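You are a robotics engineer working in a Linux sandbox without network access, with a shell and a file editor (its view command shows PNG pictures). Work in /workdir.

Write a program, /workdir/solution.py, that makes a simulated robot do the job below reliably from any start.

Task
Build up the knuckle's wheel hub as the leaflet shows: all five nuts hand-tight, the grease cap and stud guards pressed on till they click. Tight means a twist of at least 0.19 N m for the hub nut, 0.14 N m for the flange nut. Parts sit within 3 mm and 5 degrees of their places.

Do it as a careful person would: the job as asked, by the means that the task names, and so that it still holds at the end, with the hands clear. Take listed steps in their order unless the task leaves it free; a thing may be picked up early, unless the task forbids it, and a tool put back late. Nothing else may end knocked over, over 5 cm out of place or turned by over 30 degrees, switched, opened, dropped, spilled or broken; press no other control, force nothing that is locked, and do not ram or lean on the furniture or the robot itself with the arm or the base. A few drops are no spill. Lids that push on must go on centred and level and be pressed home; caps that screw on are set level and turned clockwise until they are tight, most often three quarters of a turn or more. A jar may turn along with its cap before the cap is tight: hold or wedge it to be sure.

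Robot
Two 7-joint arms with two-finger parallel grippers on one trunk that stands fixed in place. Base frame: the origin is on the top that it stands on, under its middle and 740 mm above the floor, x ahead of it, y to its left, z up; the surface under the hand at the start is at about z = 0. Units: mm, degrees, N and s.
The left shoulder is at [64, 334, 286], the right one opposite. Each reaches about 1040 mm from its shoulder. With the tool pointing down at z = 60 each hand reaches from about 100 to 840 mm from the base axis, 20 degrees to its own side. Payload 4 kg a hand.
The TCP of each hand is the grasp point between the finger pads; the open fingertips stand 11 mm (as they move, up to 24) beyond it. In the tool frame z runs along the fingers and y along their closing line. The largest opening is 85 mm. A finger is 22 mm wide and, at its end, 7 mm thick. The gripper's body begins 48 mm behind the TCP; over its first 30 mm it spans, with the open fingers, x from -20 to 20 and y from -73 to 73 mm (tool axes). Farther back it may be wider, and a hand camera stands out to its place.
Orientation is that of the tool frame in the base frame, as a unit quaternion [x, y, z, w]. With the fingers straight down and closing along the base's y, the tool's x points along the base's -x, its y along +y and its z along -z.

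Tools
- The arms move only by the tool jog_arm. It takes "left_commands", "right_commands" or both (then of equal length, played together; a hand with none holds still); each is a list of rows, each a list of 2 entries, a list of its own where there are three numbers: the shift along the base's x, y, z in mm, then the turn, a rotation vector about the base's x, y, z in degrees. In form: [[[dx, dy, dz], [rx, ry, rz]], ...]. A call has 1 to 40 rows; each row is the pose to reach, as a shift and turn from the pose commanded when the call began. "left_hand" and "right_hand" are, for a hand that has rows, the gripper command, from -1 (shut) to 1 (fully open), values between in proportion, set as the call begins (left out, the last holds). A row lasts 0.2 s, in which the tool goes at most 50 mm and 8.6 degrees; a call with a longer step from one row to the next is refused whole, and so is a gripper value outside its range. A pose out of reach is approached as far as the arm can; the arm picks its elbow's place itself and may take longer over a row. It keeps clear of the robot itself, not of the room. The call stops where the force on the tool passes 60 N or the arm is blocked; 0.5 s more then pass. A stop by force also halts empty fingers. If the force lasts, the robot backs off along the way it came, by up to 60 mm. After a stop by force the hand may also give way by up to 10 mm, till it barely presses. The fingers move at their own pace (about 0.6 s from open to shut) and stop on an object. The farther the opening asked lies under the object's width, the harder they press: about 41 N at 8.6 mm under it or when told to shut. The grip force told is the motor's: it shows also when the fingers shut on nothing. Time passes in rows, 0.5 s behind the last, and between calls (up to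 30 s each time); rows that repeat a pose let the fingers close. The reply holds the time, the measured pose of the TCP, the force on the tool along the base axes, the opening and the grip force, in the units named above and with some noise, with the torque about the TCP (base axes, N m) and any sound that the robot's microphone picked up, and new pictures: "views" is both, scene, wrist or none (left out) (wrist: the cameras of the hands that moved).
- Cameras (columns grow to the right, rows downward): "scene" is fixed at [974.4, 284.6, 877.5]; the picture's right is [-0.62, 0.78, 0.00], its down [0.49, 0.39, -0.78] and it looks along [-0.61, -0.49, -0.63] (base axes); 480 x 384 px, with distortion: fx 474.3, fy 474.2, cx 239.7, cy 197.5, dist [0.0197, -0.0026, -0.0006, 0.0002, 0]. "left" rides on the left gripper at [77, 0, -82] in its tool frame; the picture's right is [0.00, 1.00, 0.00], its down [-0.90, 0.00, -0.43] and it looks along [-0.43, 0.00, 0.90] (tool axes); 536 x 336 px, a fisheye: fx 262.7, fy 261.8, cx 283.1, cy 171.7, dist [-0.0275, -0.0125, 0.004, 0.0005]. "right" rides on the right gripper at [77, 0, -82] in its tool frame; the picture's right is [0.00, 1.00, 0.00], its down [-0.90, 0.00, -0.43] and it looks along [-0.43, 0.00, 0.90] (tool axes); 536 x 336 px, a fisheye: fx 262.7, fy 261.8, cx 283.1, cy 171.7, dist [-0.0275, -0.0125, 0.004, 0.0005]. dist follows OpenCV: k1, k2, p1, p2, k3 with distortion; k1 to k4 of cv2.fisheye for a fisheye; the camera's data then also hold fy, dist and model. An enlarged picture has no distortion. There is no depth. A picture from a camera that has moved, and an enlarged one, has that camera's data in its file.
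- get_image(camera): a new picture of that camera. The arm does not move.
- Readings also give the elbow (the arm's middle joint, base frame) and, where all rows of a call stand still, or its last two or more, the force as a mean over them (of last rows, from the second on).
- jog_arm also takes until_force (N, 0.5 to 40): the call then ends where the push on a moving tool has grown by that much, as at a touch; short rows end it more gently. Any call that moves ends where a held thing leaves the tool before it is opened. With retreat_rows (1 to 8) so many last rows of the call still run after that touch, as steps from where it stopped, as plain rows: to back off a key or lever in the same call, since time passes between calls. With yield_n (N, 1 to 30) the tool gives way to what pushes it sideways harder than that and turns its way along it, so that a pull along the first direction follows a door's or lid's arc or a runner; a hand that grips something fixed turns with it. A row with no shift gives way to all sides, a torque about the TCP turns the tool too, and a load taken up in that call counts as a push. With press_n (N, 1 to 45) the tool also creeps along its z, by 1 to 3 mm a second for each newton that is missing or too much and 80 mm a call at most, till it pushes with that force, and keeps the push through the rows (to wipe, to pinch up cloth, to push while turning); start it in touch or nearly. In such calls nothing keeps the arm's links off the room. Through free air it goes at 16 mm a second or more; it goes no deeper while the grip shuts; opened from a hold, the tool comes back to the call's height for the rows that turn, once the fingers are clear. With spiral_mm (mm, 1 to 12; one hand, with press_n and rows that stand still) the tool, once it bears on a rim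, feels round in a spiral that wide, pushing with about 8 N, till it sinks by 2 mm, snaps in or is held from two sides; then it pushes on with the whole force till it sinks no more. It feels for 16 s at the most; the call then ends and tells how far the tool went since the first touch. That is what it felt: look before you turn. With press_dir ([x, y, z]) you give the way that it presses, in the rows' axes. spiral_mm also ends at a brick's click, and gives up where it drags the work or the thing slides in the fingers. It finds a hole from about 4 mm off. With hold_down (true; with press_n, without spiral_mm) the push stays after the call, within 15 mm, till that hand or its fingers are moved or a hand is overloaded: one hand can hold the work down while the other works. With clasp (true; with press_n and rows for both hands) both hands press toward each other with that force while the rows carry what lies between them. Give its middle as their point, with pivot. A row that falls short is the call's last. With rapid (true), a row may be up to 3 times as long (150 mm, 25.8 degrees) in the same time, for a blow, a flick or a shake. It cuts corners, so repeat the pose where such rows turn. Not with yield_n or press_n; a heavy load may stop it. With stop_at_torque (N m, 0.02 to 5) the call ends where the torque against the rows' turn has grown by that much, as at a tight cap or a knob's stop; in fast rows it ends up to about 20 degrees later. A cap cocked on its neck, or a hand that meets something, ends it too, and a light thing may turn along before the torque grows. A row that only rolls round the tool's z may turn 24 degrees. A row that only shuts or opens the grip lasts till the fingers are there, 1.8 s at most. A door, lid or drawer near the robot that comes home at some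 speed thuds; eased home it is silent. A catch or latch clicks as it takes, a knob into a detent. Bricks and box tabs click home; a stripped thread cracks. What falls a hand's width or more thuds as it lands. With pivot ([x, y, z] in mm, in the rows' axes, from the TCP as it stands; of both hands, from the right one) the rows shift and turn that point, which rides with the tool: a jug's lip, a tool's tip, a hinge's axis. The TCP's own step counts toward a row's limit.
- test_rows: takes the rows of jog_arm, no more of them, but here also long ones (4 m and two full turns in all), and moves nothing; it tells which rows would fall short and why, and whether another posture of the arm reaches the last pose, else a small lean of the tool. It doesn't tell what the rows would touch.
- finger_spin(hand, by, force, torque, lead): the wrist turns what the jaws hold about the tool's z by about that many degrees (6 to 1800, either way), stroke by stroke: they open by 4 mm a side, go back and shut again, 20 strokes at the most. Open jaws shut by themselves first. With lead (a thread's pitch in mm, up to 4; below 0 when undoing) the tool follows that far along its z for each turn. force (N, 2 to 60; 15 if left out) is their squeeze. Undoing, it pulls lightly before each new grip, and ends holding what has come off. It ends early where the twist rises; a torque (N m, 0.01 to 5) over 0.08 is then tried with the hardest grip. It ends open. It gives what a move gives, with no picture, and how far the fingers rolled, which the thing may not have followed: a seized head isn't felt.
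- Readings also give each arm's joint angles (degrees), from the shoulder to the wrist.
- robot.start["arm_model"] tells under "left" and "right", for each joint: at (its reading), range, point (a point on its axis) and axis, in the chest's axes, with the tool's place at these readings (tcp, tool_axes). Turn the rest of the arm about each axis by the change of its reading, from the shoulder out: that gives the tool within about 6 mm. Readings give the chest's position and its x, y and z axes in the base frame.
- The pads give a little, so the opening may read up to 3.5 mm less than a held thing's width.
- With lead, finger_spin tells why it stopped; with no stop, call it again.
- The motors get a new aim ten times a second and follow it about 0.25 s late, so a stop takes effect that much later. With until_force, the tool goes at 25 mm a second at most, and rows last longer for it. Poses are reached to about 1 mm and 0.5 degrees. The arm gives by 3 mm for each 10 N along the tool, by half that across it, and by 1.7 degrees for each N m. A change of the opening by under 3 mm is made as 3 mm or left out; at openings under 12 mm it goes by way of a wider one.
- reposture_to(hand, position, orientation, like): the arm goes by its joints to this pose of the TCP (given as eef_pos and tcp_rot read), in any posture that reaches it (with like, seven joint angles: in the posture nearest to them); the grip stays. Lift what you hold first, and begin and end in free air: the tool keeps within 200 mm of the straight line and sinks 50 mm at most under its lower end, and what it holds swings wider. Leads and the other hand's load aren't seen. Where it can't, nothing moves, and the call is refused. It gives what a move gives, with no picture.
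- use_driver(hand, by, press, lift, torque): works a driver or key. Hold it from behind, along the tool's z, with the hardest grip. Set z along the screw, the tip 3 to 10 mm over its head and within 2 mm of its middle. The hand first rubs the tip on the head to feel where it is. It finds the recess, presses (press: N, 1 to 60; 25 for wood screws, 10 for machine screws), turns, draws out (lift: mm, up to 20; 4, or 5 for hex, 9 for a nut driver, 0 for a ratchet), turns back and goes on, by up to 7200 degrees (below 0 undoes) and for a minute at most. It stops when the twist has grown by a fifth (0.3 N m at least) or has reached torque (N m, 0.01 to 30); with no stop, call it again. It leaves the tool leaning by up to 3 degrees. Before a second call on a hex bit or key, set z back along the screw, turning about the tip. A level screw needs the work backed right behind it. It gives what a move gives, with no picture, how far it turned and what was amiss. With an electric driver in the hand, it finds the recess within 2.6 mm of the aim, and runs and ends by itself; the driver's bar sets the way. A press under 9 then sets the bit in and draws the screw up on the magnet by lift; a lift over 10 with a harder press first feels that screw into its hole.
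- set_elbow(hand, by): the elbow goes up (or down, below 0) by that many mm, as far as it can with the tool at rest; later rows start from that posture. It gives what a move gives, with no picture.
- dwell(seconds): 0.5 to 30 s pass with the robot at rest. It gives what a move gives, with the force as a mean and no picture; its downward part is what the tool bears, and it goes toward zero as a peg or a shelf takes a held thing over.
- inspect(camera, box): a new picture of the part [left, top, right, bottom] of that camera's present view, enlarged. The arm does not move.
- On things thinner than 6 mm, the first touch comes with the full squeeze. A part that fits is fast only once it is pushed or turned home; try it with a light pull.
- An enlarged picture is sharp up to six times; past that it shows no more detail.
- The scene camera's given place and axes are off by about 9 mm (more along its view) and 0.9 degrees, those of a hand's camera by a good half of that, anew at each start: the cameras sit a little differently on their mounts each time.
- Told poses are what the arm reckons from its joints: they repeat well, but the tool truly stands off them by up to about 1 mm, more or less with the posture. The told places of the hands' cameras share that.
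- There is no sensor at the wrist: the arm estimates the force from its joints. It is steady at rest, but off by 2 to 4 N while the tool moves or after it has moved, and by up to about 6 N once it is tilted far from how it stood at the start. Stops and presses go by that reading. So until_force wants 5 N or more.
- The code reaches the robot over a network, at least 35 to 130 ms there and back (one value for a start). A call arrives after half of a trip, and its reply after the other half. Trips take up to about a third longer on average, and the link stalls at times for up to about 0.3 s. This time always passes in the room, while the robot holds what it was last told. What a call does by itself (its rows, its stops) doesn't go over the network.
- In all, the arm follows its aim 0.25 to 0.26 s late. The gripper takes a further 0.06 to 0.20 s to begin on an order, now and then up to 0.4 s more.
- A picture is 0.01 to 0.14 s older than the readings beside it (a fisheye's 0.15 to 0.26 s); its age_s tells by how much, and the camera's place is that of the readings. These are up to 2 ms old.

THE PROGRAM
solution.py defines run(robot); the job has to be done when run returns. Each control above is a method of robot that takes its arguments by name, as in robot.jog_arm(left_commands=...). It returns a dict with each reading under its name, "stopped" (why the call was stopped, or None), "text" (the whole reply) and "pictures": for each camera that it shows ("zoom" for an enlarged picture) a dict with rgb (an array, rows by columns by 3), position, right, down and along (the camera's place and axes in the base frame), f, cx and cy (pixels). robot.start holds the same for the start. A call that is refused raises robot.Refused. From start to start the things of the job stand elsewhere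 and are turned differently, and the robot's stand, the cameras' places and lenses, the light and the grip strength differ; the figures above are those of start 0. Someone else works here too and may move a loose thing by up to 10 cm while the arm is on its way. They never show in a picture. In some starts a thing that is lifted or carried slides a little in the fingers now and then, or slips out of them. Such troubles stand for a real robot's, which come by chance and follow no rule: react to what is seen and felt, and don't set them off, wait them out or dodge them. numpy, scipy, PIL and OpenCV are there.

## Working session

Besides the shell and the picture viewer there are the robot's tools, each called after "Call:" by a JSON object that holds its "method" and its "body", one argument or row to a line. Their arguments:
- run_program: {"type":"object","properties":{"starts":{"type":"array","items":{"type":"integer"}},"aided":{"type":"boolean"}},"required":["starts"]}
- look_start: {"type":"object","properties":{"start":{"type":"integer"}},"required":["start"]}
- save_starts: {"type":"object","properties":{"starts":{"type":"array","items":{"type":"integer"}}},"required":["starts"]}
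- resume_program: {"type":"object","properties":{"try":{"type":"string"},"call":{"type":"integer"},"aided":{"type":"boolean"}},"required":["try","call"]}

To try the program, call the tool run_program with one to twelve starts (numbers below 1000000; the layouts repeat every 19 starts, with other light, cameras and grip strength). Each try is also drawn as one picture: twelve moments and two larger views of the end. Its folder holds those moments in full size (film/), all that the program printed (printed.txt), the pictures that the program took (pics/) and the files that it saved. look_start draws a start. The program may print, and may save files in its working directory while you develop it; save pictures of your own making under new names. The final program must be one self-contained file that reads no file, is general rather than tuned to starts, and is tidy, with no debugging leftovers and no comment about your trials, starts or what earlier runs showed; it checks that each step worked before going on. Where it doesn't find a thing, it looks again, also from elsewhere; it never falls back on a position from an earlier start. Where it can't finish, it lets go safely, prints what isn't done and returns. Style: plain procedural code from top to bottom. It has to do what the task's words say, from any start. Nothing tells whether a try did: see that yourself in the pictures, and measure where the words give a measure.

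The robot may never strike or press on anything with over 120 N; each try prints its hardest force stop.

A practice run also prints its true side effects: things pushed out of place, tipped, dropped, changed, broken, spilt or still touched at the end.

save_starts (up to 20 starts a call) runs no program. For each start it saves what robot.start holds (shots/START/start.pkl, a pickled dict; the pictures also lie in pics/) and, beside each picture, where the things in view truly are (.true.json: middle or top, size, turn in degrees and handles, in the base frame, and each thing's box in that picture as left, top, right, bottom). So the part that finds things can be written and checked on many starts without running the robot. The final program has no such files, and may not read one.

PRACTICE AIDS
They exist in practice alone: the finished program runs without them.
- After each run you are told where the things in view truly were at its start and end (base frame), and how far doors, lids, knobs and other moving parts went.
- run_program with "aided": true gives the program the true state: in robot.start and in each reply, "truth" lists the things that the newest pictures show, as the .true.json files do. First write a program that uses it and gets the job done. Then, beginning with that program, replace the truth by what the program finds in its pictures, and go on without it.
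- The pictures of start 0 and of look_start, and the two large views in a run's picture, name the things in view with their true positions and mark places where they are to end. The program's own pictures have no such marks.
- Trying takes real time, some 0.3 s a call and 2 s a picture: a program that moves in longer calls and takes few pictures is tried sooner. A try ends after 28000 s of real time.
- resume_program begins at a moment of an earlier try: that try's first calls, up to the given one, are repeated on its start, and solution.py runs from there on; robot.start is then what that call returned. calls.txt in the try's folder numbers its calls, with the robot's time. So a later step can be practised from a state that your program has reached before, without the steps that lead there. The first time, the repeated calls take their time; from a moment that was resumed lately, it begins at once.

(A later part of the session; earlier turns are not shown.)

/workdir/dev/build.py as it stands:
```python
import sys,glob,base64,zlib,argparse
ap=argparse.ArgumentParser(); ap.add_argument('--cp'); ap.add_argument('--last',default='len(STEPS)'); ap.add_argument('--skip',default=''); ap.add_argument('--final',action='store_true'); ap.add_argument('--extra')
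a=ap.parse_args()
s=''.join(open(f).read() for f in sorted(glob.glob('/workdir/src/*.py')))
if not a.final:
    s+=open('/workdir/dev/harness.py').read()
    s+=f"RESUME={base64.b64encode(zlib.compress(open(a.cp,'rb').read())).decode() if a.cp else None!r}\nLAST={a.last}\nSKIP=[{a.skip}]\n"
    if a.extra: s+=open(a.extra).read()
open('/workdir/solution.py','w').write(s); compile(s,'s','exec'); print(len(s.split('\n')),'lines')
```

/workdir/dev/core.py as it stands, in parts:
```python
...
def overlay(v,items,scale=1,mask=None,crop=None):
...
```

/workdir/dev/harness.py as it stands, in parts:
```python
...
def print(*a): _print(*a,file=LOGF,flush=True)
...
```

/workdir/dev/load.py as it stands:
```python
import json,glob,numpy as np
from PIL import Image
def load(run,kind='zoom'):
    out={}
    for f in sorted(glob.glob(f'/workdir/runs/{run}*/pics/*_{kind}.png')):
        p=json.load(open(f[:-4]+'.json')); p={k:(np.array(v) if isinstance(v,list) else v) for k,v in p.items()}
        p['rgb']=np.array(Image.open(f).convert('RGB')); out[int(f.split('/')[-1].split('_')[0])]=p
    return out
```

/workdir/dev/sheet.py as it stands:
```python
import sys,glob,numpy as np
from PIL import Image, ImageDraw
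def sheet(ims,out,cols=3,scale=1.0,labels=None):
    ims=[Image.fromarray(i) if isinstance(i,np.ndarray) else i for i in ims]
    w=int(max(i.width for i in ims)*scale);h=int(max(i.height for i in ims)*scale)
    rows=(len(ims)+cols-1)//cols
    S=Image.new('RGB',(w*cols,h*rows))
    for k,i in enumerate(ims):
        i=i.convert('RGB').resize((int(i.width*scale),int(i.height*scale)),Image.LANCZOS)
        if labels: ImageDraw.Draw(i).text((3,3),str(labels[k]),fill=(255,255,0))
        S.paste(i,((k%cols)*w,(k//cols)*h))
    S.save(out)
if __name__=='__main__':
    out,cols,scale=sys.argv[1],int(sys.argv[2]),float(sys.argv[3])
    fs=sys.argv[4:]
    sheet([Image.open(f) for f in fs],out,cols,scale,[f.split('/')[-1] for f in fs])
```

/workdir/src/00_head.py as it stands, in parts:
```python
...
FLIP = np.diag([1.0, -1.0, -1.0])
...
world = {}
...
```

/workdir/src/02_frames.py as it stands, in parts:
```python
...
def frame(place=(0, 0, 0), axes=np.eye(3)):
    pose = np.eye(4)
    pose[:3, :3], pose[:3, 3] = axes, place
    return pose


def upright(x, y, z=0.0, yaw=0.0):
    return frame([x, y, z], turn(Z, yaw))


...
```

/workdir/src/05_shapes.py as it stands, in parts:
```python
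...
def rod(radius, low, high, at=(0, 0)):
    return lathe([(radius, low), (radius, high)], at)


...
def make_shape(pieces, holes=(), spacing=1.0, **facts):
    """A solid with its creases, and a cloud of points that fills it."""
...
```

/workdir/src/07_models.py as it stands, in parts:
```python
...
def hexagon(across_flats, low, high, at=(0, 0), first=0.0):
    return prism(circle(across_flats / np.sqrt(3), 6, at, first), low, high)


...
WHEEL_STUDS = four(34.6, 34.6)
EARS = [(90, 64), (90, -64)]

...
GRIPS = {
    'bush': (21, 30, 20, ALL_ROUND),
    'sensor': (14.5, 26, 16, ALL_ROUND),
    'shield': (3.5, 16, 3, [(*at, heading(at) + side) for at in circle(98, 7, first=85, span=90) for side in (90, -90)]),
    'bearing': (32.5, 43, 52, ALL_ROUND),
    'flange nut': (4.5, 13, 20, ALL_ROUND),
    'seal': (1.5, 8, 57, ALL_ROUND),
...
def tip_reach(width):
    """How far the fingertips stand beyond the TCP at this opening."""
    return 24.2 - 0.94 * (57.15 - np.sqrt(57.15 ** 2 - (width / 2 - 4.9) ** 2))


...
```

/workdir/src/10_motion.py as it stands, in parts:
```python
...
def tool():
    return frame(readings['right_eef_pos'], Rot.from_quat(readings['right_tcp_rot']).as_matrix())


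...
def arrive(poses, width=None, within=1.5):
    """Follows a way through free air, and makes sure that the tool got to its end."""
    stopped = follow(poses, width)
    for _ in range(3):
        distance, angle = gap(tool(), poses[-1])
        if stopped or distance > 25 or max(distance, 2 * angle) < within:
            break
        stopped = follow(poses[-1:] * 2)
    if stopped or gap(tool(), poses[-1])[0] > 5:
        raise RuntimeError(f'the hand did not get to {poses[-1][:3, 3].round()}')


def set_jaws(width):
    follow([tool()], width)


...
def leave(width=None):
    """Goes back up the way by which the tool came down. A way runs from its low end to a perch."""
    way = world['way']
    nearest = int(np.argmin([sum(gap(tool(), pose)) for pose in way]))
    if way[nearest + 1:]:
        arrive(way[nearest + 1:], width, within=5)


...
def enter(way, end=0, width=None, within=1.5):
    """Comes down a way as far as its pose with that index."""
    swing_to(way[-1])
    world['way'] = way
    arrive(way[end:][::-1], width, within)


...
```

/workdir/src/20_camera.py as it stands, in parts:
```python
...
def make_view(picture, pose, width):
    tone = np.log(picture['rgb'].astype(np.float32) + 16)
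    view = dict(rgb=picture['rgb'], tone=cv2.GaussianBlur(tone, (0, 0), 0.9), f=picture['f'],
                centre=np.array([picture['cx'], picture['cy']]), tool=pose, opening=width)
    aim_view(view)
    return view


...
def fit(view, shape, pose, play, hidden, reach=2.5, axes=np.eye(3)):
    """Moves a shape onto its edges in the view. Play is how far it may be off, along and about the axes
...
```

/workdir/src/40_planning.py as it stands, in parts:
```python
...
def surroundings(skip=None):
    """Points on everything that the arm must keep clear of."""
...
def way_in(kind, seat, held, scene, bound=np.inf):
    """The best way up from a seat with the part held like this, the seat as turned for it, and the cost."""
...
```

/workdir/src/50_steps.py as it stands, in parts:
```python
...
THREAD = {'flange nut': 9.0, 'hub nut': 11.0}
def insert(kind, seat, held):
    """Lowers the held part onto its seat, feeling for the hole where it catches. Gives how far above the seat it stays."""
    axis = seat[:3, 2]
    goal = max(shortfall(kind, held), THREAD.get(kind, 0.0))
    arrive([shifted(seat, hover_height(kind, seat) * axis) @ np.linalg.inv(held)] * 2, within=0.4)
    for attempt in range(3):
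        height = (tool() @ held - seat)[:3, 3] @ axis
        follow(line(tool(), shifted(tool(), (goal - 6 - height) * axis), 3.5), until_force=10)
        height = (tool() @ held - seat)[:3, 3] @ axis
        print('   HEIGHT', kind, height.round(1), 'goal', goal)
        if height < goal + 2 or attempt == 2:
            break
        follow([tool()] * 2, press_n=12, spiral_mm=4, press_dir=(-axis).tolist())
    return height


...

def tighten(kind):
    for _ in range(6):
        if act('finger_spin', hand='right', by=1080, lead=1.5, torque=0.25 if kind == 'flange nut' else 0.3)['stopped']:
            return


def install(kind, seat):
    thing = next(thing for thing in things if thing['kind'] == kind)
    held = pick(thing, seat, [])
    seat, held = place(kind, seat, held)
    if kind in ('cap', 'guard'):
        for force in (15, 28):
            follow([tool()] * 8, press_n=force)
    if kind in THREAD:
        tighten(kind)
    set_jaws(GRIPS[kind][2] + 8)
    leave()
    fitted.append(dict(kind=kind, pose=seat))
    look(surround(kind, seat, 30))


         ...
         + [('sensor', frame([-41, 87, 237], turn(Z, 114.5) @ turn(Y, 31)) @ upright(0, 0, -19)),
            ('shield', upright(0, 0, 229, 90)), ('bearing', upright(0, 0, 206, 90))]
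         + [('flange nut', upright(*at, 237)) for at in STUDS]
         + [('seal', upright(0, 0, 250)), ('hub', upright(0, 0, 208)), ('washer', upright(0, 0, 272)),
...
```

```bash
cd /workdir; tail -12 runs/014_start1/trace.txt | cut -c1-220; sed -n '/step 0/,$p' runs/014_start6/trace.txt | cut -c1-230; tail -2 runs/014_start6/calls.txt
```

```text
65 jog_ar 1 {'right_hand': -0.29} t138 [ 483.7 -289.4   46. ] F [ 0.8 -1.2  0.5] op 30.1 0 q3 0 
Traceback (most recent call last):
  File "solution.py", line 1289, in run
    if step not in SKIP: install(kind,world['knuckle']@seat)
                         ~~~~~~~^^^^^^^^^^^^^^^^^^^^^^^^^^^^
  File "solution.py", line 1209, in install
    held = pick(thing, seat, [])
  File "solution.py", line 1142, in pick
    raise RuntimeError(f'the {kind} is not in the fingers')
RuntimeError: the bush is not in the fingers

failed in step bush 137.6
=== step 0 call 57 wall 99 bush
58 jog_ar 3  t124 [313.7 -10.5 430.2] F [ 2.  -0.5 -0.1] op 85.2 0 q3 -6 
59 repost 0  t127 [ 528.1 -287.   429.7] F [ 0.2  0.9 -0.5] op 85.2 0 q3 0 
60 jog_ar 15 {'right_hand': -0.29} t131 [ 443.3 -284.3  135.5] F [2.6 1.4 4. ] op 29.5 0 q3 -1 
61 look
62 jog_ar 6  t137 [ 426.6 -285.3   67.7] F [ 2.6 -1.3  2.9] op 29.5 0 q3 -1 
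63 jog_ar 6 {'until_force': 14} t138 [ 427.4 -285.    47.6] F [ 1.  -0.1  1.3] op 29.5 0 q3 -1 
64 jog_ar 1 {'right_hand': -1.0} t140 [ 427.4 -285.1   47.7] F [ 1.2 -0.2  1.3] op 19.7 34 q3 -1 
65 jog_ar 21  t144 [ 528.2 -288.6  429.2] F [-0.3  1.6 -0.9] op 19.7 34 q3 0 
66 look
   TRUTH guide bush [537.0, -289.0, 398.0] -62.0 25 [379.0, 417.0]
   INHAND bush shift [ 0.7  0.2 -1. ] turn [ 0.  -0.1 -0.1] rel [228.8  11.3 384.7] yaw -0.5 axis [-24.3   0.2]
67 jog_ar 2  t146 [ 521.  -240.5  430.8] F [ 0.9 -0.4  0.4] op 19.7 34 q3 -1 
68 jog_ar 8  t148 [ 410.2 -236.2  281.6] F [1.7 1.  0.4] op 19.7 34 q3 -2 
69 look
   TRUTH guide bush [405.0, -236.0, 249.0] -59.0 0 [234.0, 264.0]
   INHAND bush shift [ 0.  -0.1 -0.1] turn [ 0.1 -0.1 -0.3] rel [ 90.4  63.7 234.8] yaw 0.1 axis [ 0.3 -0. ]
70 jog_ar 2  t150 [ 410.1 -235.7  282.1] F [ 1.1  1.2 -0.4] op 19.7 34 q3 -2 
71 jog_ar 2  t151 [ 409.9 -235.7  282.1] F [ 1.   1.  -0.2] op 19.7 34 q3 -2 
72 jog_ar 2  t152 [ 409.3 -236.   281.7] F [1.3 1.1 0.2] op 19.7 34 q3 -2 
73 jog_ar 2  t153 [ 409.1 -235.9  281.7] F [ 1.8  1.1 -0.3] op 19.7 34 q3 -2 
74 jog_ar 11 {'until_force': 10} t156 [ 409.7 -234.5  252.6] F [2.9 2.3 1.9] op 19.7 34 q3 -2 stopped in row 11 (right hand): the force on the tool changed by as much as was asked; the commanded pose now lies on the row's line, as
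   HEIGHT bush 0.8 goal 0.0
75 look
   TRUTH guide bush [405.0, -234.0, 220.0] -59.0 0 [205.0, 235.0]
   INHAND bush shift [ 0.3 -0.  -0.4] turn [ 0.   0.  -0.1] rel [ 90.7  65.6 206. ] yaw 0.2 axis [-0.2 -0.2]
76 jog_ar 1 {'right_hand': -0.34} t157 [ 409.7 -236.1  252.4] F [1.4 0.7 1.4] op 28.8 0 q3 -2 
77 jog_ar 9  t159 [ 521.3 -241.1  430.3] F [1.  0.2 1. ] op 28.8 0 q3 -1 
78 look
   TRUTH guide bush [405.0, -234.0, 220.0] -58.0 0 [205.0, 235.0]
=== step 1 call 78 wall 139 bush
79 repost 0  t167 [202.  -10.8 429.9] F [0.9 0.8 0.7] op 28.8 0 q3 -4 
80 jog_ar 15 {'right_hand': -0.29} t171 [113.  -11.1 136.5] F [-0.4  0.1 -0.5] op 28.8 0 q3 -6 
81 look
   TRUTH guide bush [405.0, -234.0, 220.0] -58.0 0 [205.0, 235.0]
82 jog_ar 6  t175 [ 94.1 -10.1  67.4] F [1.  0.3 1.1] op 28.8 0 q3 -10 
83 jog_ar 6 {'until_force': 14} t176 [ 95.1 -10.2  47.9] F [1.5 0.7 0.1] op 28.8 0 q3 -11 
84 jog_ar 1 {'right_hand': -1.0} t178 [ 95.2 -10.2  48.1] F [1.6 0.4 0.6] op 19.7 34 q3 -11 
85 jog_ar 21  t182 [202.4 -10.9 430.3] F [ 0.4  0.1 -1.1] op 19.7 34 q3 -4 
86 look
   TRUTH guide bush [209.0, -11.0, 397.0] -141.0 20 [378.0, 416.0]
   TRUTH guide bush [405.0, -234.0, 220.0] -58.0 0 [205.0, 235.0]
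   INHAND bush shift [ 0.3  0.1 -0.8] turn [ 0.  -0.1 -0. ] rel [-100.5  288.5  384.6] yaw -0.5 axis [-19.7   0.6]
87 repost 0  t186 [ 406.5 -124.   429.7] F [0.6 0.8 0.9] op 19.7 34 q3 3 
88 repost 0  t188 [ 515.7 -364.7  429.9] F [1.9 1.2 0.9] op 19.7 34 q3 1 
89 jog_ar 8  t190 [ 408.6 -363.4  281.6] F [ 2.1 -0.6  0.9] op 19.7 34 q3 1 
90 look
   TRUTH guide bush [403.0, -363.0, 249.0] -145.0 1 [233.0, 264.0]
   TRUTH guide bush [405.0, -234.0, 220.0] -58.0 0 [205.0, 235.0]
   INHAND bush shift [-0.9 -0.   0.7] turn [ 0.  -1.  -0.1] rel [ 88.4 -63.2 234.2] yaw 0.1 axis [ 0.7 -0.4]
91 jog_ar 2  t192 [ 409.6 -364.   282.8] F [ 1.  -1.1  0.1] op 19.7 34 q3 1 
92 jog_ar 11 {'until_force': 10} t195 [ 409.8 -362.4  253.2] F [3.  1.9 1.6] op 19.7 34 q3 1 stopped in row 11 (right hand): the force on the tool changed by as much as was asked; the commanded pose now lies on the row's line, as 
   HEIGHT bush 0.8 goal 0.0
93 look
   TRUTH guide bush [405.0, -362.0, 220.0] -145.0 0 [205.0, 235.0]
   TRUTH guide bush [405.0, -234.0, 220.0] -58.0 0 [205.0, 235.0]
   INHAND bush shift [-0.   0.1 -0.2] turn [-0.  -0.1  0.1] rel [ 90.1 -62.5 205.9] yaw -0.0 axis [0.3 0. ]
94 jog_ar 1 {'right_hand': -0.34} t196 [ 410.  -363.9  253.2] F [ 2.9 -0.1  0.2] op 28.8 0 q3 1 
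95 jog_ar 9  t199 [ 514.8 -364.6  430.4] F [-0.3  0.5 -0.7] op 28.8 0 q3 1 
96 look
   TRUTH guide bush [405.0, -362.0, 220.0] -145.0 0 [205.0, 235.0]
   TRUTH guide bush [405.0, -234.0, 220.0] -58.0 0 [205.0, 235.0]
=== step 2 call 96 wall 177 sensor
97 repost 0  t203 [ 384.4 -143.5  430.7] F [2.4 0.4 0.4] op 28.8 0 q3 -2 
98 repost 0  t206 [187.3 -68.2 429.8] F [ 2.9  1.  -0.1] op 28.8 0 q3 -1 
99 jog_ar 15 {'right_hand': -0.39} t210 [ 140.7 -115.2  132.1] F [0.8 0.3 1.9] op 25.7 0 q3 -1 
100 look
101 jog_ar 7  t213 [ 131.1 -125.8   55.2] F [2.2 0.4 2.7] op 25.7 0 q3 -3 
102 jog_ar 5 {'until_force': 14} t215 [ 131.9 -126.2   40. ] F [1.7 1.5 1.8] op 25.7 0 q3 -3 
103 jog_ar 1 {'right_hand': -1.0} t216 [ 132.  -126.2   40.1] F [1.7 1.6 1.8] op 15.6 34 q3 -3 
104 jog_ar 22  t221 [189.6 -70.4 430.3] F [ 1.6  1.2 -1.9] op 15.6 34 q3 -4 
105 look
   TRUTH speed sensor [192.0, -68.0, 410.0] 177.0 15 [388.0, 431.0]
   INHAND sensor shift [-1.   0.1 -0.4] turn [-0.1 -1.5  0.2] rel [-120.5  233.5  390.6] yaw -2.8 axis [-10.2  -8.9]
106 jog_ar 14  t225 [242.4 -97.2 429.6] F [ 1.1  0.1 -0.6] op 15.6 34 q3 -2 
107 jog_ar 7  t227 [ 264.  -191.5  282.2] F [1.1 0.3 0. ] op 15.6 33 q3 -4 
108 look
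   TRUTH speed sensor [267.0, -200.0, 264.0] 80.0 33 [242.0, 285.0]
   INHAND sensor shift [-0.   0.1  0.2] turn [-0.1  0.2  0.2] rel [-44.4  91.6 246. ] yaw -99.6 axis [-12.1  27.2]
109 jog_ar 2  t229 [ 265.3 -191.   282.9] F [0.1 0.3 0.5] op 15.6 34 q3 -4 
110 jog_ar 2  t230 [ 265.3 -191.   282.8] F [0.1 0.4 0.5] op 15.6 34 q3 -4 
111 jog_ar 2  t231 [ 264.4 -191.1  282.6] F [0.3 0.6 0.1] op 15.6 34 q3 -4 
112 jog_ar 2  t232 [ 264.5 -191.   282.4] F [0.1 0.4 0.3] op 15.6 34 q3 -4 
113 jog_ar 11 {'until_force': 10} t235 [ 270.3 -204.8  256.9] F [-1.8  5.4  2.4] op 15.6 34 q3 -2 stopped in row 11 (right hand): the force on the tool changed by as much as was asked; the commanded pose now lies on the row's line
   HEIGHT sensor 0.4 goal 0.0
114 look
   TRUTH speed sensor [274.0, -214.0, 238.0] 81.0 32 [216.0, 260.0]
   INHAND sensor shift [ 0.3  0.  -0. ] turn [-0.   0.8  0.1] rel [-38.6  78.3 220.5] yaw -99.6 axis [-11.6  27.4]
115 jog_ar 1 {'right_hand': -0.44} t236 [ 271.  -205.8  256.8] F [1.  3.1 0.4] op 24.5 0 q3 -3 
116 jog_ar 8  t238 [241.3 -96.6 431.1] F [ 2.4 -0.1  0. ] op 24.5 0 q3 -5 
117 look
   TRUTH speed sensor [274.0, -213.0, 237.0] 80.0 31 [215.0, 259.0]
=== step 3 call 117 wall 213 shield
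118 repost 0  t242 [ 393.3 -344.3  430.2] F [2.4 1.8 1.5] op 24.5 0 q3 3 
119 repost 0  t245 [ 261.2 -640.6  429.6] F [0.7 1.6 0. ] op 24.5 0 q3 3 
120 jog_ar 15 {'right_hand': -0.69} t249 [ 261.2 -640.9  125.3] F [2.  2.1 0.6] op 13.2 0 q3 -1 
121 look
122 jog_ar 7  t253 [ 260.5 -640.2   43.2] F [1.9 0.7 2.2] op 13.2 0 q3 1 
123 jog_ar 5 {'until_force': 14} t255 [ 260.5 -640.5   29. ] F [0.9 0.3 1.7] op 13.2 0 q3 1 
124 jog_ar 1 {'right_hand': -1.0} t256 [ 260.5 -640.4   29.2] F [0.6 0.6 1.3] op 3.1 30 q3 1 
125 jog_ar 22  t261 [ 260.8 -639.5  429.5] F [ 1.8  0.6 -1.3] op 3.1 30 q3 6 
126 look
   TRUTH splash shield [217.0, -702.0, 406.0] -74.0 1 [396.0, 417.0]
   INHAND shield shift [-0.   0.2  2.2] turn [-1.  -0.1 -0.4] rel [-107.9 -421.   398.7] yaw -73.1 axis [-1.2 -0.9]
127 repost 0  t268 [ 305.4 -380.5  430.5] F [ 2.  -0.5 -2.5] op 3.1 30 q3 0 
128 jog_ar 6  t270 [ 238.3 -362.2  327.9] F [ 1.1  0.  -1.4] op 3.1 30 q3 0 
129 look
   TRUTH splash shield [299.0, -315.0, 307.0] 89.0 1 [298.0, 316.0]
   INHAND shield shift [ 0.   0.1 -0. ] turn [-0.5 -0.1  0.1] rel [ -0.3  -0.1 299.7] yaw 89.7 axis [0.2 0.4]
130 jog_ar 2  t271 [ 239.4 -362.9  327.8] F [ 1.  -0.1 -1.1] op 3.1 30 q3 0 
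131 jog_ar 2  t272 [ 239.3 -363.   328.1] F [ 0.7 -0.2 -1.1] op 3.1 30 q3 0 
132 jog_ar 2  t273 [ 238.  -362.4  326.9] F [ 1.3 -0.1 -1.6] op 3.1 30 q3 0 
133 jog_ar 2  t274 [ 239.1 -363.6  327.6] F [ 1.3  0.1 -2.1] op 3.1 30 q3 1 
134 jog_ar 23 {'until_force': 10} t280 [ 239.4 -363.7  255.3] F [0.6 0.  1.8] op 3.1 30 q3 1 stopped in row 23 (right hand): the force on the tool changed by as much as was asked; the commanded pose now lies on the row's line, as 
   HEIGHT shield 0.2 goal 0.0
135 look
   TRUTH splash shield [299.0, -316.0, 238.0] 90.0 3 [224.0, 253.0]
   INHAND shield shift [ 0.4 -0.  -5.3] turn [ 0.8 -1.5 -1.2] rel [  0.6  -0.7 234.4] yaw 91.5 axis [-0.3 -2.2]
136 jog_ar 1 {'right_hand': -0.74} t281 [ 238.7 -362.7  254.4] F [ 0.1 -0.7  1.5] op 10.8 0 q3 1 
137 jog_ar 9  t284 [ 305.1 -379.7  430. ] F [1.5 1.4 0.8] op 10.8 0 q3 0 
138 look
   TRUTH splash shield [300.0, -315.0, 237.0] 90.0 0 [229.0, 245.0]
=== step 4 call 138 wall 257 bearing
139 jog_ar 11  t289 [ 418.7 -532.9  429.8] F [1.7 1.  0. ] op 10.8 0 q3 8 
140 jog_ar 14 {'right_hand': 0.46} t292 [ 418.  -531.6  146.7] F [0.6 0.  1.5] op 62.4 0 q3 7 
141 look
142 jog_ar 6  t295 [ 419.2 -533.2   74.2] F [1.3 0.3 0.8] op 62.4 0 q3 5 
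143 jog_ar 2  t296 [ 418.7 -532.8   73.3] F [ 1.7 -0.2  0.3] op 62.4 0 q3 5 
144 jog_ar 6 {'until_force': 14} t298 [ 419.7 -532.1   53.3] F [ 1.9 -0.6 -0.1] op 62.4 0 q3 5 
145 jog_ar 1 {'right_hand': -1.0} t300 [ 419.1 -532.4   53.6] F [2.6 2.  0. ] op 52.1 34 q3 5 
146 jog_ar 20  t304 [ 419.5 -532.5  429.4] F [ 1.8 -0.2 -8.8] op 52.1 33 q3 6 
147 look
   INHAND bearing shift [-1.8 -0.   0.8] turn [-0.  -0.1 -0.1] rel [ 102.3 -233.3  375.6] yaw 116.9 axis [ 0.7 -0.3]
148 repost 0  t309 [ 315.5 -299.7  430.5] F [ 2.  -1.1 -6.9] op 52.1 34 q3 -2 
149 jog_ar 4  t310 [ 317.2 -299.5  353.9] F [ 2.1 -0.6 -5.1] op 52.1 34 q3 -3 
150 look
   INHAND bearing shift [ 0.8 -0.1 -0.7] turn [0.1 0.3 0.9] rel [  1.2   0.4 300.8] yaw 89.3 axis [-0.3  0. ]
151 jog_ar 2  t312 [ 316.5 -300.6  353. ] F [ 2.9 -0.4 -5.7] op 52.1 33 q3 -3 
152 jog_ar 2  t312 [ 315.9 -299.9  352.9] F [ 2.7 -0.8 -5.7] op 52.1 34 q3 -3 
153 jog_ar 2  t314 [ 316.7 -299.2  353.7] F [ 2.4 -1.5 -5.9] op 52.1 33 q3 -3 
154 jog_ar 2  t315 [ 315.7 -300.1  353.7] F [ 2.6 -1.1 -6.1] op 52.1 34 q3 -3 
155 jog_ar 29 {'until_force': 10} t321 [ 316.3 -299.9  260.6] F [ 1.8  1.  -6.9] op 52.1 33 q3 -3 stopped in row 29 (right hand): the force on the tool changed by as much as was asked; the commanded pose now lies on the row's line
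   HEIGHT bearing 1.5 goal 0.0
156 look
   INHAND bearing shift [-0.4 -0.1  0. ] turn [ 0.2 -0.3  0.6] rel [ -0.1   0.1 207.5] yaw 89.2 axis [-0.  -0.2]
157 jog_ar 1 {'right_hand': 0.41} t323 [ 316.3 -299.9  260.5] F [ 1.7  1.1 -1.4] op 60.7 0 q3 -3 
158 jog_ar 8  t326 [ 315.6 -299.7  429.8] F [ 1.3 -0.8 -0.2] op 60.7 0 q3 -3 
159 look
=== step 5 call 159 wall 301 flange nut
finished at 325.6
158 325.6 s jog_arm
159 325.8 s inspect
```

```bash
cd /workdir; python3 - <<'EOF'
p='/workdir/src/07_models.py'; s=open(p).read()
s=s.replace("EARS = [(90, 64), (90, -64)]","EARS = [(90, 66), (90, -62)]").replace("'flange nut': (4.5, 13, 20","'flange nut': (6.5, 13, 20")
open(p,'w').write(s)
p='/workdir/src/50_steps.py'; s=open(p).read()
s=s.replace("upright(0, 0, 206, 90)","upright(0, 0, 207, 90)").replace("upright(*at, 237)","upright(*at, 237.6)").replace("* 2, within=0.4)","* 2, within=0.8)")
open(p,'w').write(s)
p='/workdir/src/10_motion.py'; s=open(p).read()
s=s.replace("    for _ in range(3):\n        distance, angle","    for _ in range(2):\n        distance, angle")
open(p,'w').write(s)
EOF
python3 dev/build.py --cp runs/014_start6/cp05.pkl
```

```text
1297 lines
```

Call:
{"method": "resume_program", "body": {
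  "try": "runs/014_start6",
  "call": 159,
  "aided": true
}}

```text
start 6: the program ran to its end; ended at 348 s after 8 calls; force stops 0; side effects: none; picture: runs/015_start6/film.png
truly, at the start (base frame, mm): splash shield middle [217.0, -703.0, 8.0], turned -74.0 degrees; bearing unit middle [419.0, -533.0, 24.0], turned 117.0 degrees; grease seal middle [466.0, -699.0, 4.0], turned 128.0 degrees; wheel hub middle [215.0, -65.0, 42.0], turned 90.0 degrees; hub washer middle [215.0, 85.0, 14.0], turned 90.0 degrees; guide bush middle [91.0, -11.0, 15.0], turned -142.0 degrees; guide bush middle [423.0, -285.0, 15.0], turned -59.0 degrees; speed sensor middle [130.0, -127.0, 19.0], turned 178.0 degrees; flange nut middle [181.0, -163.0, 7.0], turned 113.0 degrees; flange nut middle [354.0, 169.0, 7.0], turned 26.0 degrees; flange nut middle [434.0, -231.0, 7.0], turned -117.0 degrees; flange nut middle [496.0, -240.0, 7.0], turned -155.0 degrees; hub nut middle [414.0, 116.0, 7.0], turned -122.0 degrees; grease cap middle [408.0, -44.0, 12.0], turned 21.0 degrees; stud guard middle [442.0, -368.0, 13.0], turned 137.0 degrees; stud guard middle [459.0, -164.0, 13.0], turned -102.0 degrees
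truly, at the end (base frame, mm): splash shield middle [300.0, -315.0, 237.0], turned 90.0 degrees; bearing unit middle [315.0, -300.0, 231.0], turned 91.0 degrees; grease seal middle [466.0, -699.0, 4.0], turned 128.0 degrees; wheel hub middle [215.0, -65.0, 42.0], turned 90.0 degrees; hub washer middle [215.0, 85.0, 14.0], turned 90.0 degrees; guide bush middle [405.0, -362.0, 220.0], turned -145.0 degrees; guide bush middle [405.0, -234.0, 220.0], turned -58.0 degrees; speed sensor middle [274.0, -213.0, 237.0], turned 80.0 degrees; flange nut middle [181.0, -163.0, 7.0], turned 113.0 degrees; flange nut middle [354.0, 169.0, 7.0], turned 26.0 degrees; flange nut middle [432.0, -232.0, 7.0], turned -116.0 degrees; flange nut middle [496.0, -240.0, 7.0], turned -155.0 degrees; hub nut middle [414.0, 116.0, 7.0], turned -122.0 degrees; grease cap middle [408.0, -44.0, 12.0], turned 21.0 degrees; stud guard middle [442.0, -368.0, 13.0], turned 137.0 degrees; stud guard middle [459.0, -164.0, 13.0], turned -102.0 degrees
Traceback (most recent call last):
  File "solution.py", line 1289, in run
    if step not in SKIP: install(kind,world['knuckle']@seat)
                         ~~~~~~~^^^^^^^^^^^^^^^^^^^^^^^^^^^^
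  File "solution.py", line 1209, in install
    held = pick(thing, seat, [])
  File "solution.py", line 1142, in pick
    raise RuntimeError(f'the {kind} is not in the fingers')
RuntimeError: the flange nut is not in the fingers

failed in step flange nut 347.7
```

```bash
cd /workdir; cat runs/015_start6/trace.txt | cut -c1-230 | head -12; python3 - <<'EOF'
import glob,sys
sys.path.insert(0,'dev')
from sheet import sheet
from PIL import Image
fs=[f'runs/014_start6/v{n:04d}.png' for n in (69,108,129,150,156)]+sorted(glob.glob('runs/015_start6/v*.png'))
sheet([Image.open(f) for f in fs],'/tmp/s.png',3,.75)
EOF
```

```text
=== step 5 call 159 wall 198 flange nut
160 jog_ar 6  t334 [ 520.3 -233.6  429.3] F [ 1.   0.5 -0.7] op 60.7 0 q3 -5 
161 jog_ar 16 {'right_hand': -0.29} t338 [ 451.6 -232.9  120.4] F [ 0.3 -0.1  1.4] op 29.5 0 q3 -5 
162 look
163 jog_ar 6  t342 [ 441.5 -230.6   53.3] F [1.2 1.4 0.2] op 29.5 0 q3 -5 
164 jog_ar 2  t343 [ 440.9 -231.3   54.5] F [1.  0.8 0. ] op 29.5 0 q3 -5 
165 jog_ar 6 {'until_force': 14} t345 [ 440.7 -230.8   34.6] F [0.7 1.  0.1] op 29.5 0 q3 -4 
166 jog_ar 1 {'right_hand': -1.0} t346 [ 443.6 -230.6   37.7] F [1.2 1.  6.2] op 0.0 24 q3 -4 
167 jog_ar 1 {'right_hand': -0.29} t348 [ 443.6 -230.6   37.7] F [-0.4  0.6 -0.5] op 30.0 0 q3 -4 
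Traceback (most recent call last):
  File "solution.py", line 1289, in run
    if step not in SKIP: install(kind,world['knuckle']@seat)
```

View /tmp/s.png

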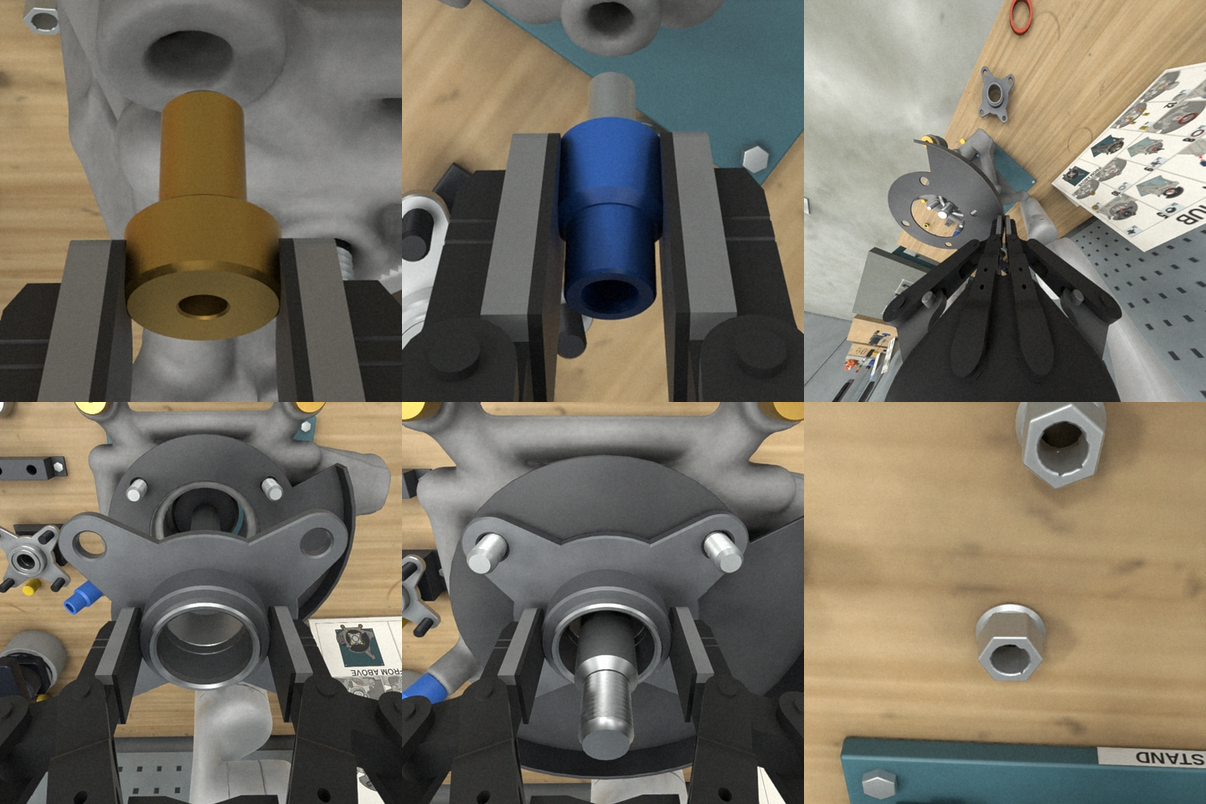

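```bash
cd /workdir; python3 - <<'EOF'
p='/workdir/src/07_models.py'; s=open(p).read()
s=s.replace("'flange nut': (6.5, 13, 20","'flange nut': (2.0, 13, 20")
open(p,'w').write(s)
p='/workdir/src/50_steps.py'; s=open(p).read()
s=s.replace('''def tighten(kind):
    for _ in range(6):''','''def tighten(kind, pose):
    width = GRIPS[kind][2]
    held = np.linalg.inv(frame([0, 0, 5.5 + tip_reach(width)], FLIP))
    way = way_in(kind, pose, held, surroundings())[0]
    enter(way, 0, width + 8, within=0.8)
    for _ in range(6):''')
s=s.replace('''    if kind in THREAD:
        tighten(kind)
    set_jaws(GRIPS[kind][2] + 8)
    leave()
''','''    pose = frame((tool() @ held)[:3, 3], seat[:3, :3])
    set_jaws(GRIPS[kind][2] + 8)
    if kind in THREAD:
        tighten(kind, pose)
    leave()
''')
open(p,'w').write(s)
EOF
python3 dev/build.py --cp runs/014_start6/cp05.pkl --skip 6,7,8,15,16,17
```

```text
1302 lines
```

Call:
{"method": "resume_program", "body": {
  "try": "runs/014_start6",
  "call": 159,
  "aided": true
}}

```text
start 6: the program ran to its end; ended at 575 s after 32 calls; force stops 0; side effects: none; picture: runs/016_start6/film.png
truly, at the start (base frame, mm): splash shield middle [217.0, -703.0, 8.0], turned -74.0 degrees; bearing unit middle [419.0, -533.0, 24.0], turned 117.0 degrees; grease seal middle [466.0, -699.0, 4.0], turned 128.0 degrees; wheel hub middle [215.0, -65.0, 42.0], turned 90.0 degrees; hub washer middle [215.0, 85.0, 14.0], turned 90.0 degrees; guide bush middle [91.0, -11.0, 15.0], turned -142.0 degrees; guide bush middle [423.0, -285.0, 15.0], turned -59.0 degrees; speed sensor middle [130.0, -127.0, 19.0], turned 178.0 degrees; flange nut middle [181.0, -163.0, 7.0], turned 113.0 degrees; flange nut middle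 [354.0, 169.0, 7.0], turned 26.0 degrees; flange nut middle [434.0, -231.0, 7.0], turned -117.0 degrees; flange nut middle [496.0, -240.0, 7.0], turned -155.0 degrees; hub nut middle [414.0, 116.0, 7.0], turned -122.0 degrees; grease cap middle [408.0, -44.0, 12.0], turned 21.0 degrees; stud guard middle [442.0, -368.0, 13.0], turned 137.0 degrees; stud guard middle [459.0, -164.0, 13.0], turned -102.0 degrees
truly, at the end (base frame, mm): splash shield middle [300.0, -315.0, 237.0], turned 90.0 degrees; bearing unit middle [315.0, -300.0, 231.0], turned 91.0 degrees; grease seal middle [425.0, -661.0, 7.0], turned 127.0 degrees; wheel hub middle [215.0, -65.0, 42.0], turned 90.0 degrees; hub washer middle [215.0, 85.0, 14.0], turned 90.0 degrees; guide bush middle [405.0, -362.0, 220.0], turned -145.0 degrees; guide bush middle [405.0, -234.0, 220.0], turned -58.0 degrees; speed sensor middle [274.0, -213.0, 237.0], turned 80.0 degrees; flange nut middle [181.0, -163.0, 7.0], turned 113.0 degrees; flange nut middle [354.0, 169.0, 7.0], turned 26.0 degrees; flange nut middle [351.0, -257.0, 243.0], turned -142.0 degrees; flange nut middle [496.0, -240.0, 7.0], turned -155.0 degrees; hub nut middle [414.0, 116.0, 7.0], turned -122.0 degrees; grease cap middle [408.0, -44.0, 12.0], turned 21.0 degrees; stud guard middle [442.0, -368.0, 13.0], turned 137.0 degrees; stud guard middle [459.0, -164.0, 13.0], turned -102.0 degrees
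py", line 1294, in run
    if step not in SKIP: install(kind,world['knuckle']@seat)
                         ~~~~~~~^^^^^^^^^^^^^^^^^^^^^^^^^^^^
  File "solution.py", line 1213, in install
    held = pick(thing, seat, [])
  File "solution.py", line 1147, in pick
    leave()
    ~~~~~^^
  File "solution.py", line 453, in leave
    arrive(way[nearest + 1:], width, within=5)
    ~~~~~~^^^^^^^^^^^^^^^^^^^^^^^^^^^^^^^^^^^^
  File "solution.py", line 436, in arrive
    raise RuntimeError(f'the hand did not get to {poses[-1][:3, 3].round()}')
RuntimeError: the hand did not get to [ 408. -646.  430.]

failed in step seal 575.2
```

```bash
cd /workdir; cat runs/016_start6/trace.txt | cut -c1-250 | grep -v "^ .*File\|^  *[~^]" | head -52;  python3 - <<'EOF'
import glob,sys
sys.path.insert(0,'dev')
from sheet import sheet
from PIL import Image
fs=sorted(glob.glob('runs/016_start6/v*.png'))
sheet([Image.open(f) for f in fs],'/tmp/s.png',3,.7,fs)
EOF
```

```text
=== step 5 call 159 wall 0 flange nut
160 jog_ar 6  t335 [ 521.5 -239.8  429. ] F [0.7 0.7 0.4] op 60.7 0 q3 -5 
161 jog_ar 16 {'right_hand': -0.29} t338 [ 491.1 -231.8  104.9] F [2.8 1.5 0.7] op 29.5 0 q3 -4 
162 look
163 jog_ar 7  t345 [ 439.9 -230.9   49.8] F [1.2 1.9 1.6] op 29.5 0 q3 -4 
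164 jog_ar 6 {'until_force': 14} t347 [ 440.4 -231.6   30.5] F [2.2 2.5 2.1] op 29.5 0 q3 -4 
165 jog_ar 1 {'right_hand': -1.0} t348 [ 441.1 -231.    30.7] F [1.9 1.8 1.7] op 19.7 34 q3 -4 
166 jog_ar 23  t353 [ 522.2 -248.1  429.7] F [ 2.6 -0.8  0.1] op 19.2 34 q3 -3 
167 look
   TRUTH flange nut [526.0, -248.0, 405.0] -105.0 25 [393.0, 416.0]
   INHAND flange nut shift [-2.  -0.1  3.2] turn [ -4.5  -0.7 -11.7] rel [211.9  52.  397.6] yaw 74.8 axis [-23.2  -1. ]
168 jog_ar 5  t356 [ 471.8 -316.   430.8] F [ 2.5 -0.2 -1.4] op 19.2 34 q3 3 
169 jog_ar 8  t358 [ 359.4 -260.8  297.9] F [ 2.6 -0.7 -0.6] op 19.2 34 q3 1 
170 look
   TRUTH flange nut [353.0, -258.0, 274.0] -135.0 1 [267.0, 280.0]
   INHAND flange nut shift [-0.2 -0.   0.2] turn [0.1 0.1 0.4] rel [ 36.3  43.3 266.6] yaw 44.6 axis [-0. -0.]
171 jog_ar 2  t360 [ 359.5 -260.7  299.6] F [ 2.8 -0.7 -0.6] op 19.2 34 q3 1 
172 jog_ar 2  t361 [ 358.9 -261.2  298.6] F [2.5 0.  0.1] op 19.2 33 q3 1 
173 jog_ar 8 {'until_force': 10} t363 [ 358.5 -260.6  276.6] F [1.6 0.4 2.4] op 17.3 34 q3 1 stopped in row 8 (right hand): the force on the tool changed by as much as was asked; the commanded pose now lies on the row's line, as far along as the tool
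   HEIGHT flange nut 7.7 goal 9.0
174 look
   TRUTH flange nut [351.0, -257.0, 253.0] -117.0 0 [246.0, 259.0]
   INHAND flange nut shift [-1.3  0.3  0. ] turn [ -7.1  -1.  -15. ] rel [ 34.2  43.7 245.8] yaw 61.8 axis [ 1.3 -0. ]
175 jog_ar 1 {'right_hand': -0.34} t365 [ 358.5 -260.6  276.5] F [2.  0.3 1.5] op 28.1 0 q3 1 
176 jog_ar 8  t368 [ 472.6 -316.4  429.8] F [ 2.1 -0.2  0.2] op 28.1 0 q3 4 
177 jog_ar 11  t371 [ 348.1 -256.   430.1] F [0.9 1.5 0. ] op 28.1 0 q3 -7 
178 jog_ar 8 {'right_hand': -0.34} t373 [ 349.1 -256.2  274.3] F [ 0.9 -0.2  1.2] op 28.1 0 q3 -7 
179 jog_ar 2  t374 [ 349.1 -256.2  276. ] F [1.2 0.  0.8] op 28.1 0 q3 -7 
180 finger 0 {'by': 1080, 'lead': 1.5, 'torque': 0.25} t436 [ 350.8 -256.7  271.8] F [1.7 1.8 0.3] op 28.1 0 q3 -5 fingers rolled: 900.0 | strokes: 6
181 finger 0 {'by': 1080, 'lead': 1.5, 'torque': 0.25} t506 [ 351.2 -256.5  267.8] F [ 0.9 -0.5  0.7] op 25.9 0 q3 -4 fingers rolled: 900.0 | strokes: 6
182 finger 0 {'by': 1080, 'lead': 1.5, 'torque': 0.25} t553 [ 350.8 -256.5  265.8] F [1.8 0.5 1. ] op 25.9 0 q3 -8 fingers rolled: 373.0 | strokes: 5 | stopped: the twist at the wrist rose to the torque asked for
183 jog_ar 12  t556 [ 348.1 -256.9  430.1] F [ 0.3  0.4 -1.2] op 26.4 0 q3 -8 
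184 look
   TRUTH flange nut [351.0, -257.0, 243.0] -142.0 0 [237.0, 250.0]
=== step 6 call 184 wall 276 flange nut
=== step 7 call 184 wall 276 flange nut
=== step 8 call 184 wall 276 flange nut
=== step 9 call 184 wall 276 seal
185 repost 0  t562 [ 407.6 -646.   430. ] F [0.2 1.7 0.8] op 26.4 0 q3 0 
186 jog_ar 16 {'right_hand': 0.58} t565 [ 456.3 -690.   113.3] F [1.7 0.5 0.9] op 66.7 0 q3 0 
187 look
188 jog_ar 6  t568 [ 466.  -699.4   41.5] F [ 0.4 -0.7  1.4] op 66.7 0 q3 1 
189 jog_ar 6 {'until_force': 14} t570 [ 466.7 -699.9   21.8] F [2.  0.5 0.7] op 66.7 0 q3 0 
190 jog_ar 1 {'right_hand': 0.27} t571 [ 466.8 -700.    21.9] F [2.  0.6 0.6] op 56.4 10 q3 0 
191 jog_ar 22  t575 [ 420.7 -658.5  344.8] F [ 1.1 -0.3 -0.1] op 54.5 0 q3 0 heard: thud | stopped in row 18 (right hand): the held thing left the tool
py", line 1294, in run
    if step not in SKIP: install(kind,world['knuckle']@seat)
    held = pick(thing, seat, [])
    leave()
    arrive(way[nearest + 1:], width, within=5)
    raise RuntimeError(f'the hand did not get to {poses[-1][:3, 3].round()}')
RuntimeError: the hand did not get to [ 408. -646.  430.]
```

View /tmp/s.png

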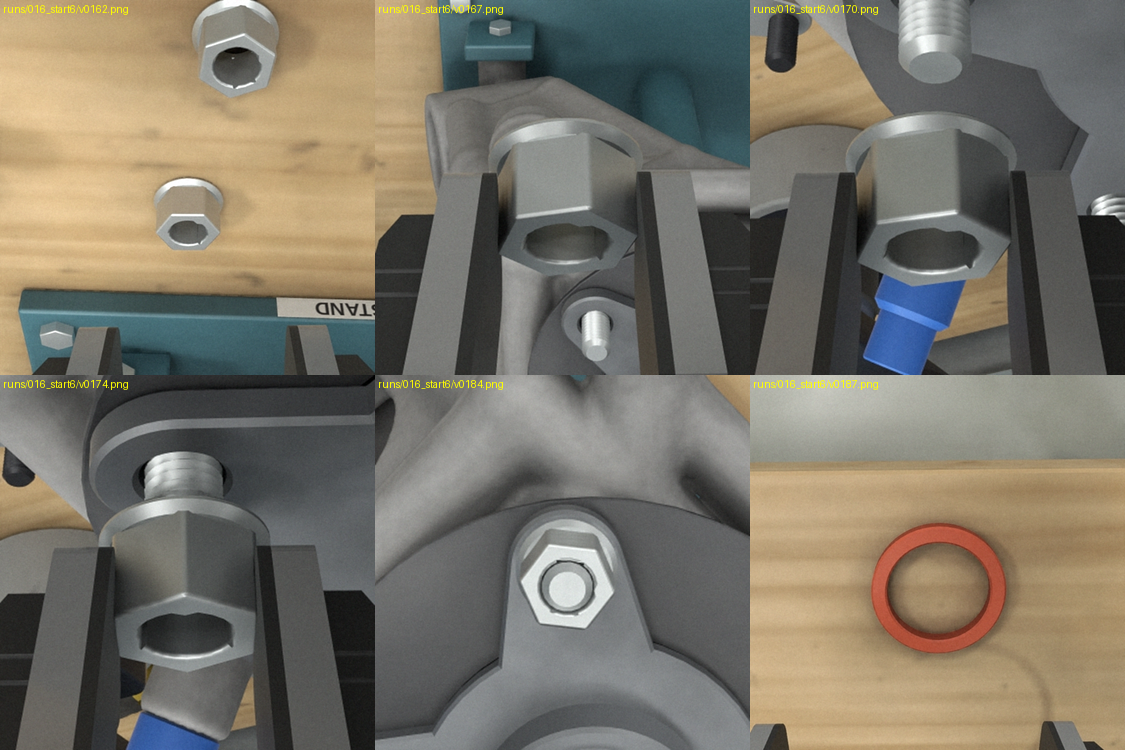

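```bash
cd /workdir; cat > /tmp/hex.py <<'EOF'
exec(open('/workdir/dev/core.py').read())
def RV(run,n):
    e=[v for v in pickle.load(open(f'/workdir/runs/{run}/views.pkl','rb')) if v['n']==n][0]
    world['mount']=e['mount']
    v=make_view(dict(rgb=cv2.imread(f'/workdir/runs/{run}/v{n:04d}.png')[...,::-1].copy(),f=e['f'],cx=e['centre'][0],cy=e['centre'][1]),e['tool'],e['opening']); v['fits']=e['fits']; return v
ims=[]
for n in (167,174):
  v=RV('016_start6',n); P0=v['fits'][0][2]
  for af,hole,fl,fr in [(16.2,5.8,1.4,10.5),(16.6,5.8,1.4,10.5),(17,5.8,1.4,10.5),(17,5.6,1.4,10.5),(17,6,1.4,10.5),(17,6,2,10.5),(17,6,2,11),(17.4,6,2,11)]:
    sh=make_shape([rod(fr,0,fl),hexagon(af,fl,13,first=30)],[rod(hole,0,13)])
    P,q=fit(v,sh,P0,[3,1,3,3,3,10],v['fingers'],1.5,v['tool'][:3,:3]); P,q=fit(v,sh,P,[3,1,3,3,3,10],v['fingers'],.7,v['tool'][:3,:3])
    print(n,af,hole,fl,fr,round(q,2),P[:3,3])
    if (af,hole,fl,fr) in [(16.2,5.8,1.4,10.5),(17,6,2,11)]: ims.append(overlay(v,[(sh,P)],1,v['fingers']))
sheet(ims,'/tmp/s.png',2,.9)
EOF
python3 /tmp/hex.py; sed -n '/^def RV/,/return v$/p' /tmp/hex.py >> dev/core.py
```

```text
167 16.2 5.8 1.4 10.5 0.52 [ 526.73 -247.98  397.58]
167 16.6 5.8 1.4 10.5 0.53 [ 526.74 -248.    397.45]
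167 17 5.8 1.4 10.5 0.5 [ 526.56 -247.99  397.04]
167 17 5.6 1.4 10.5 0.48 [ 526.51 -247.98  396.96]
167 17 6 1.4 10.5 0.49 [ 526.73 -248.02  397.29]
167 17 6 2 10.5 0.46 [ 526.89 -248.04  397.45]
167 17 6 2 11 0.48 [ 524.88 -247.95  395.08]
167 17.4 6 2 11 0.44 [ 525.54 -247.82  395.67]
174 16.2 5.8 1.4 10.5 0.43 [ 350.82 -257.    246.73]
174 16.6 5.8 1.4 10.5 0.5 [ 348.3  -255.61  245.27]
174 17 5.8 1.4 10.5 0.52 [ 348.48 -255.91  245.26]
174 17 5.6 1.4 10.5 0.53 [ 347.89 -255.55  244.9 ]
174 17 6 1.4 10.5 0.53 [ 348.84 -256.02  245.47]
174 17 6 2 10.5 0.52 [ 348.84 -256.03  245.48]
174 17 6 2 11 0.44 [ 349.98 -256.65  246.1 ]
174 17.4 6 2 11 0.49 [ 346.18 -254.68  243.94]
```

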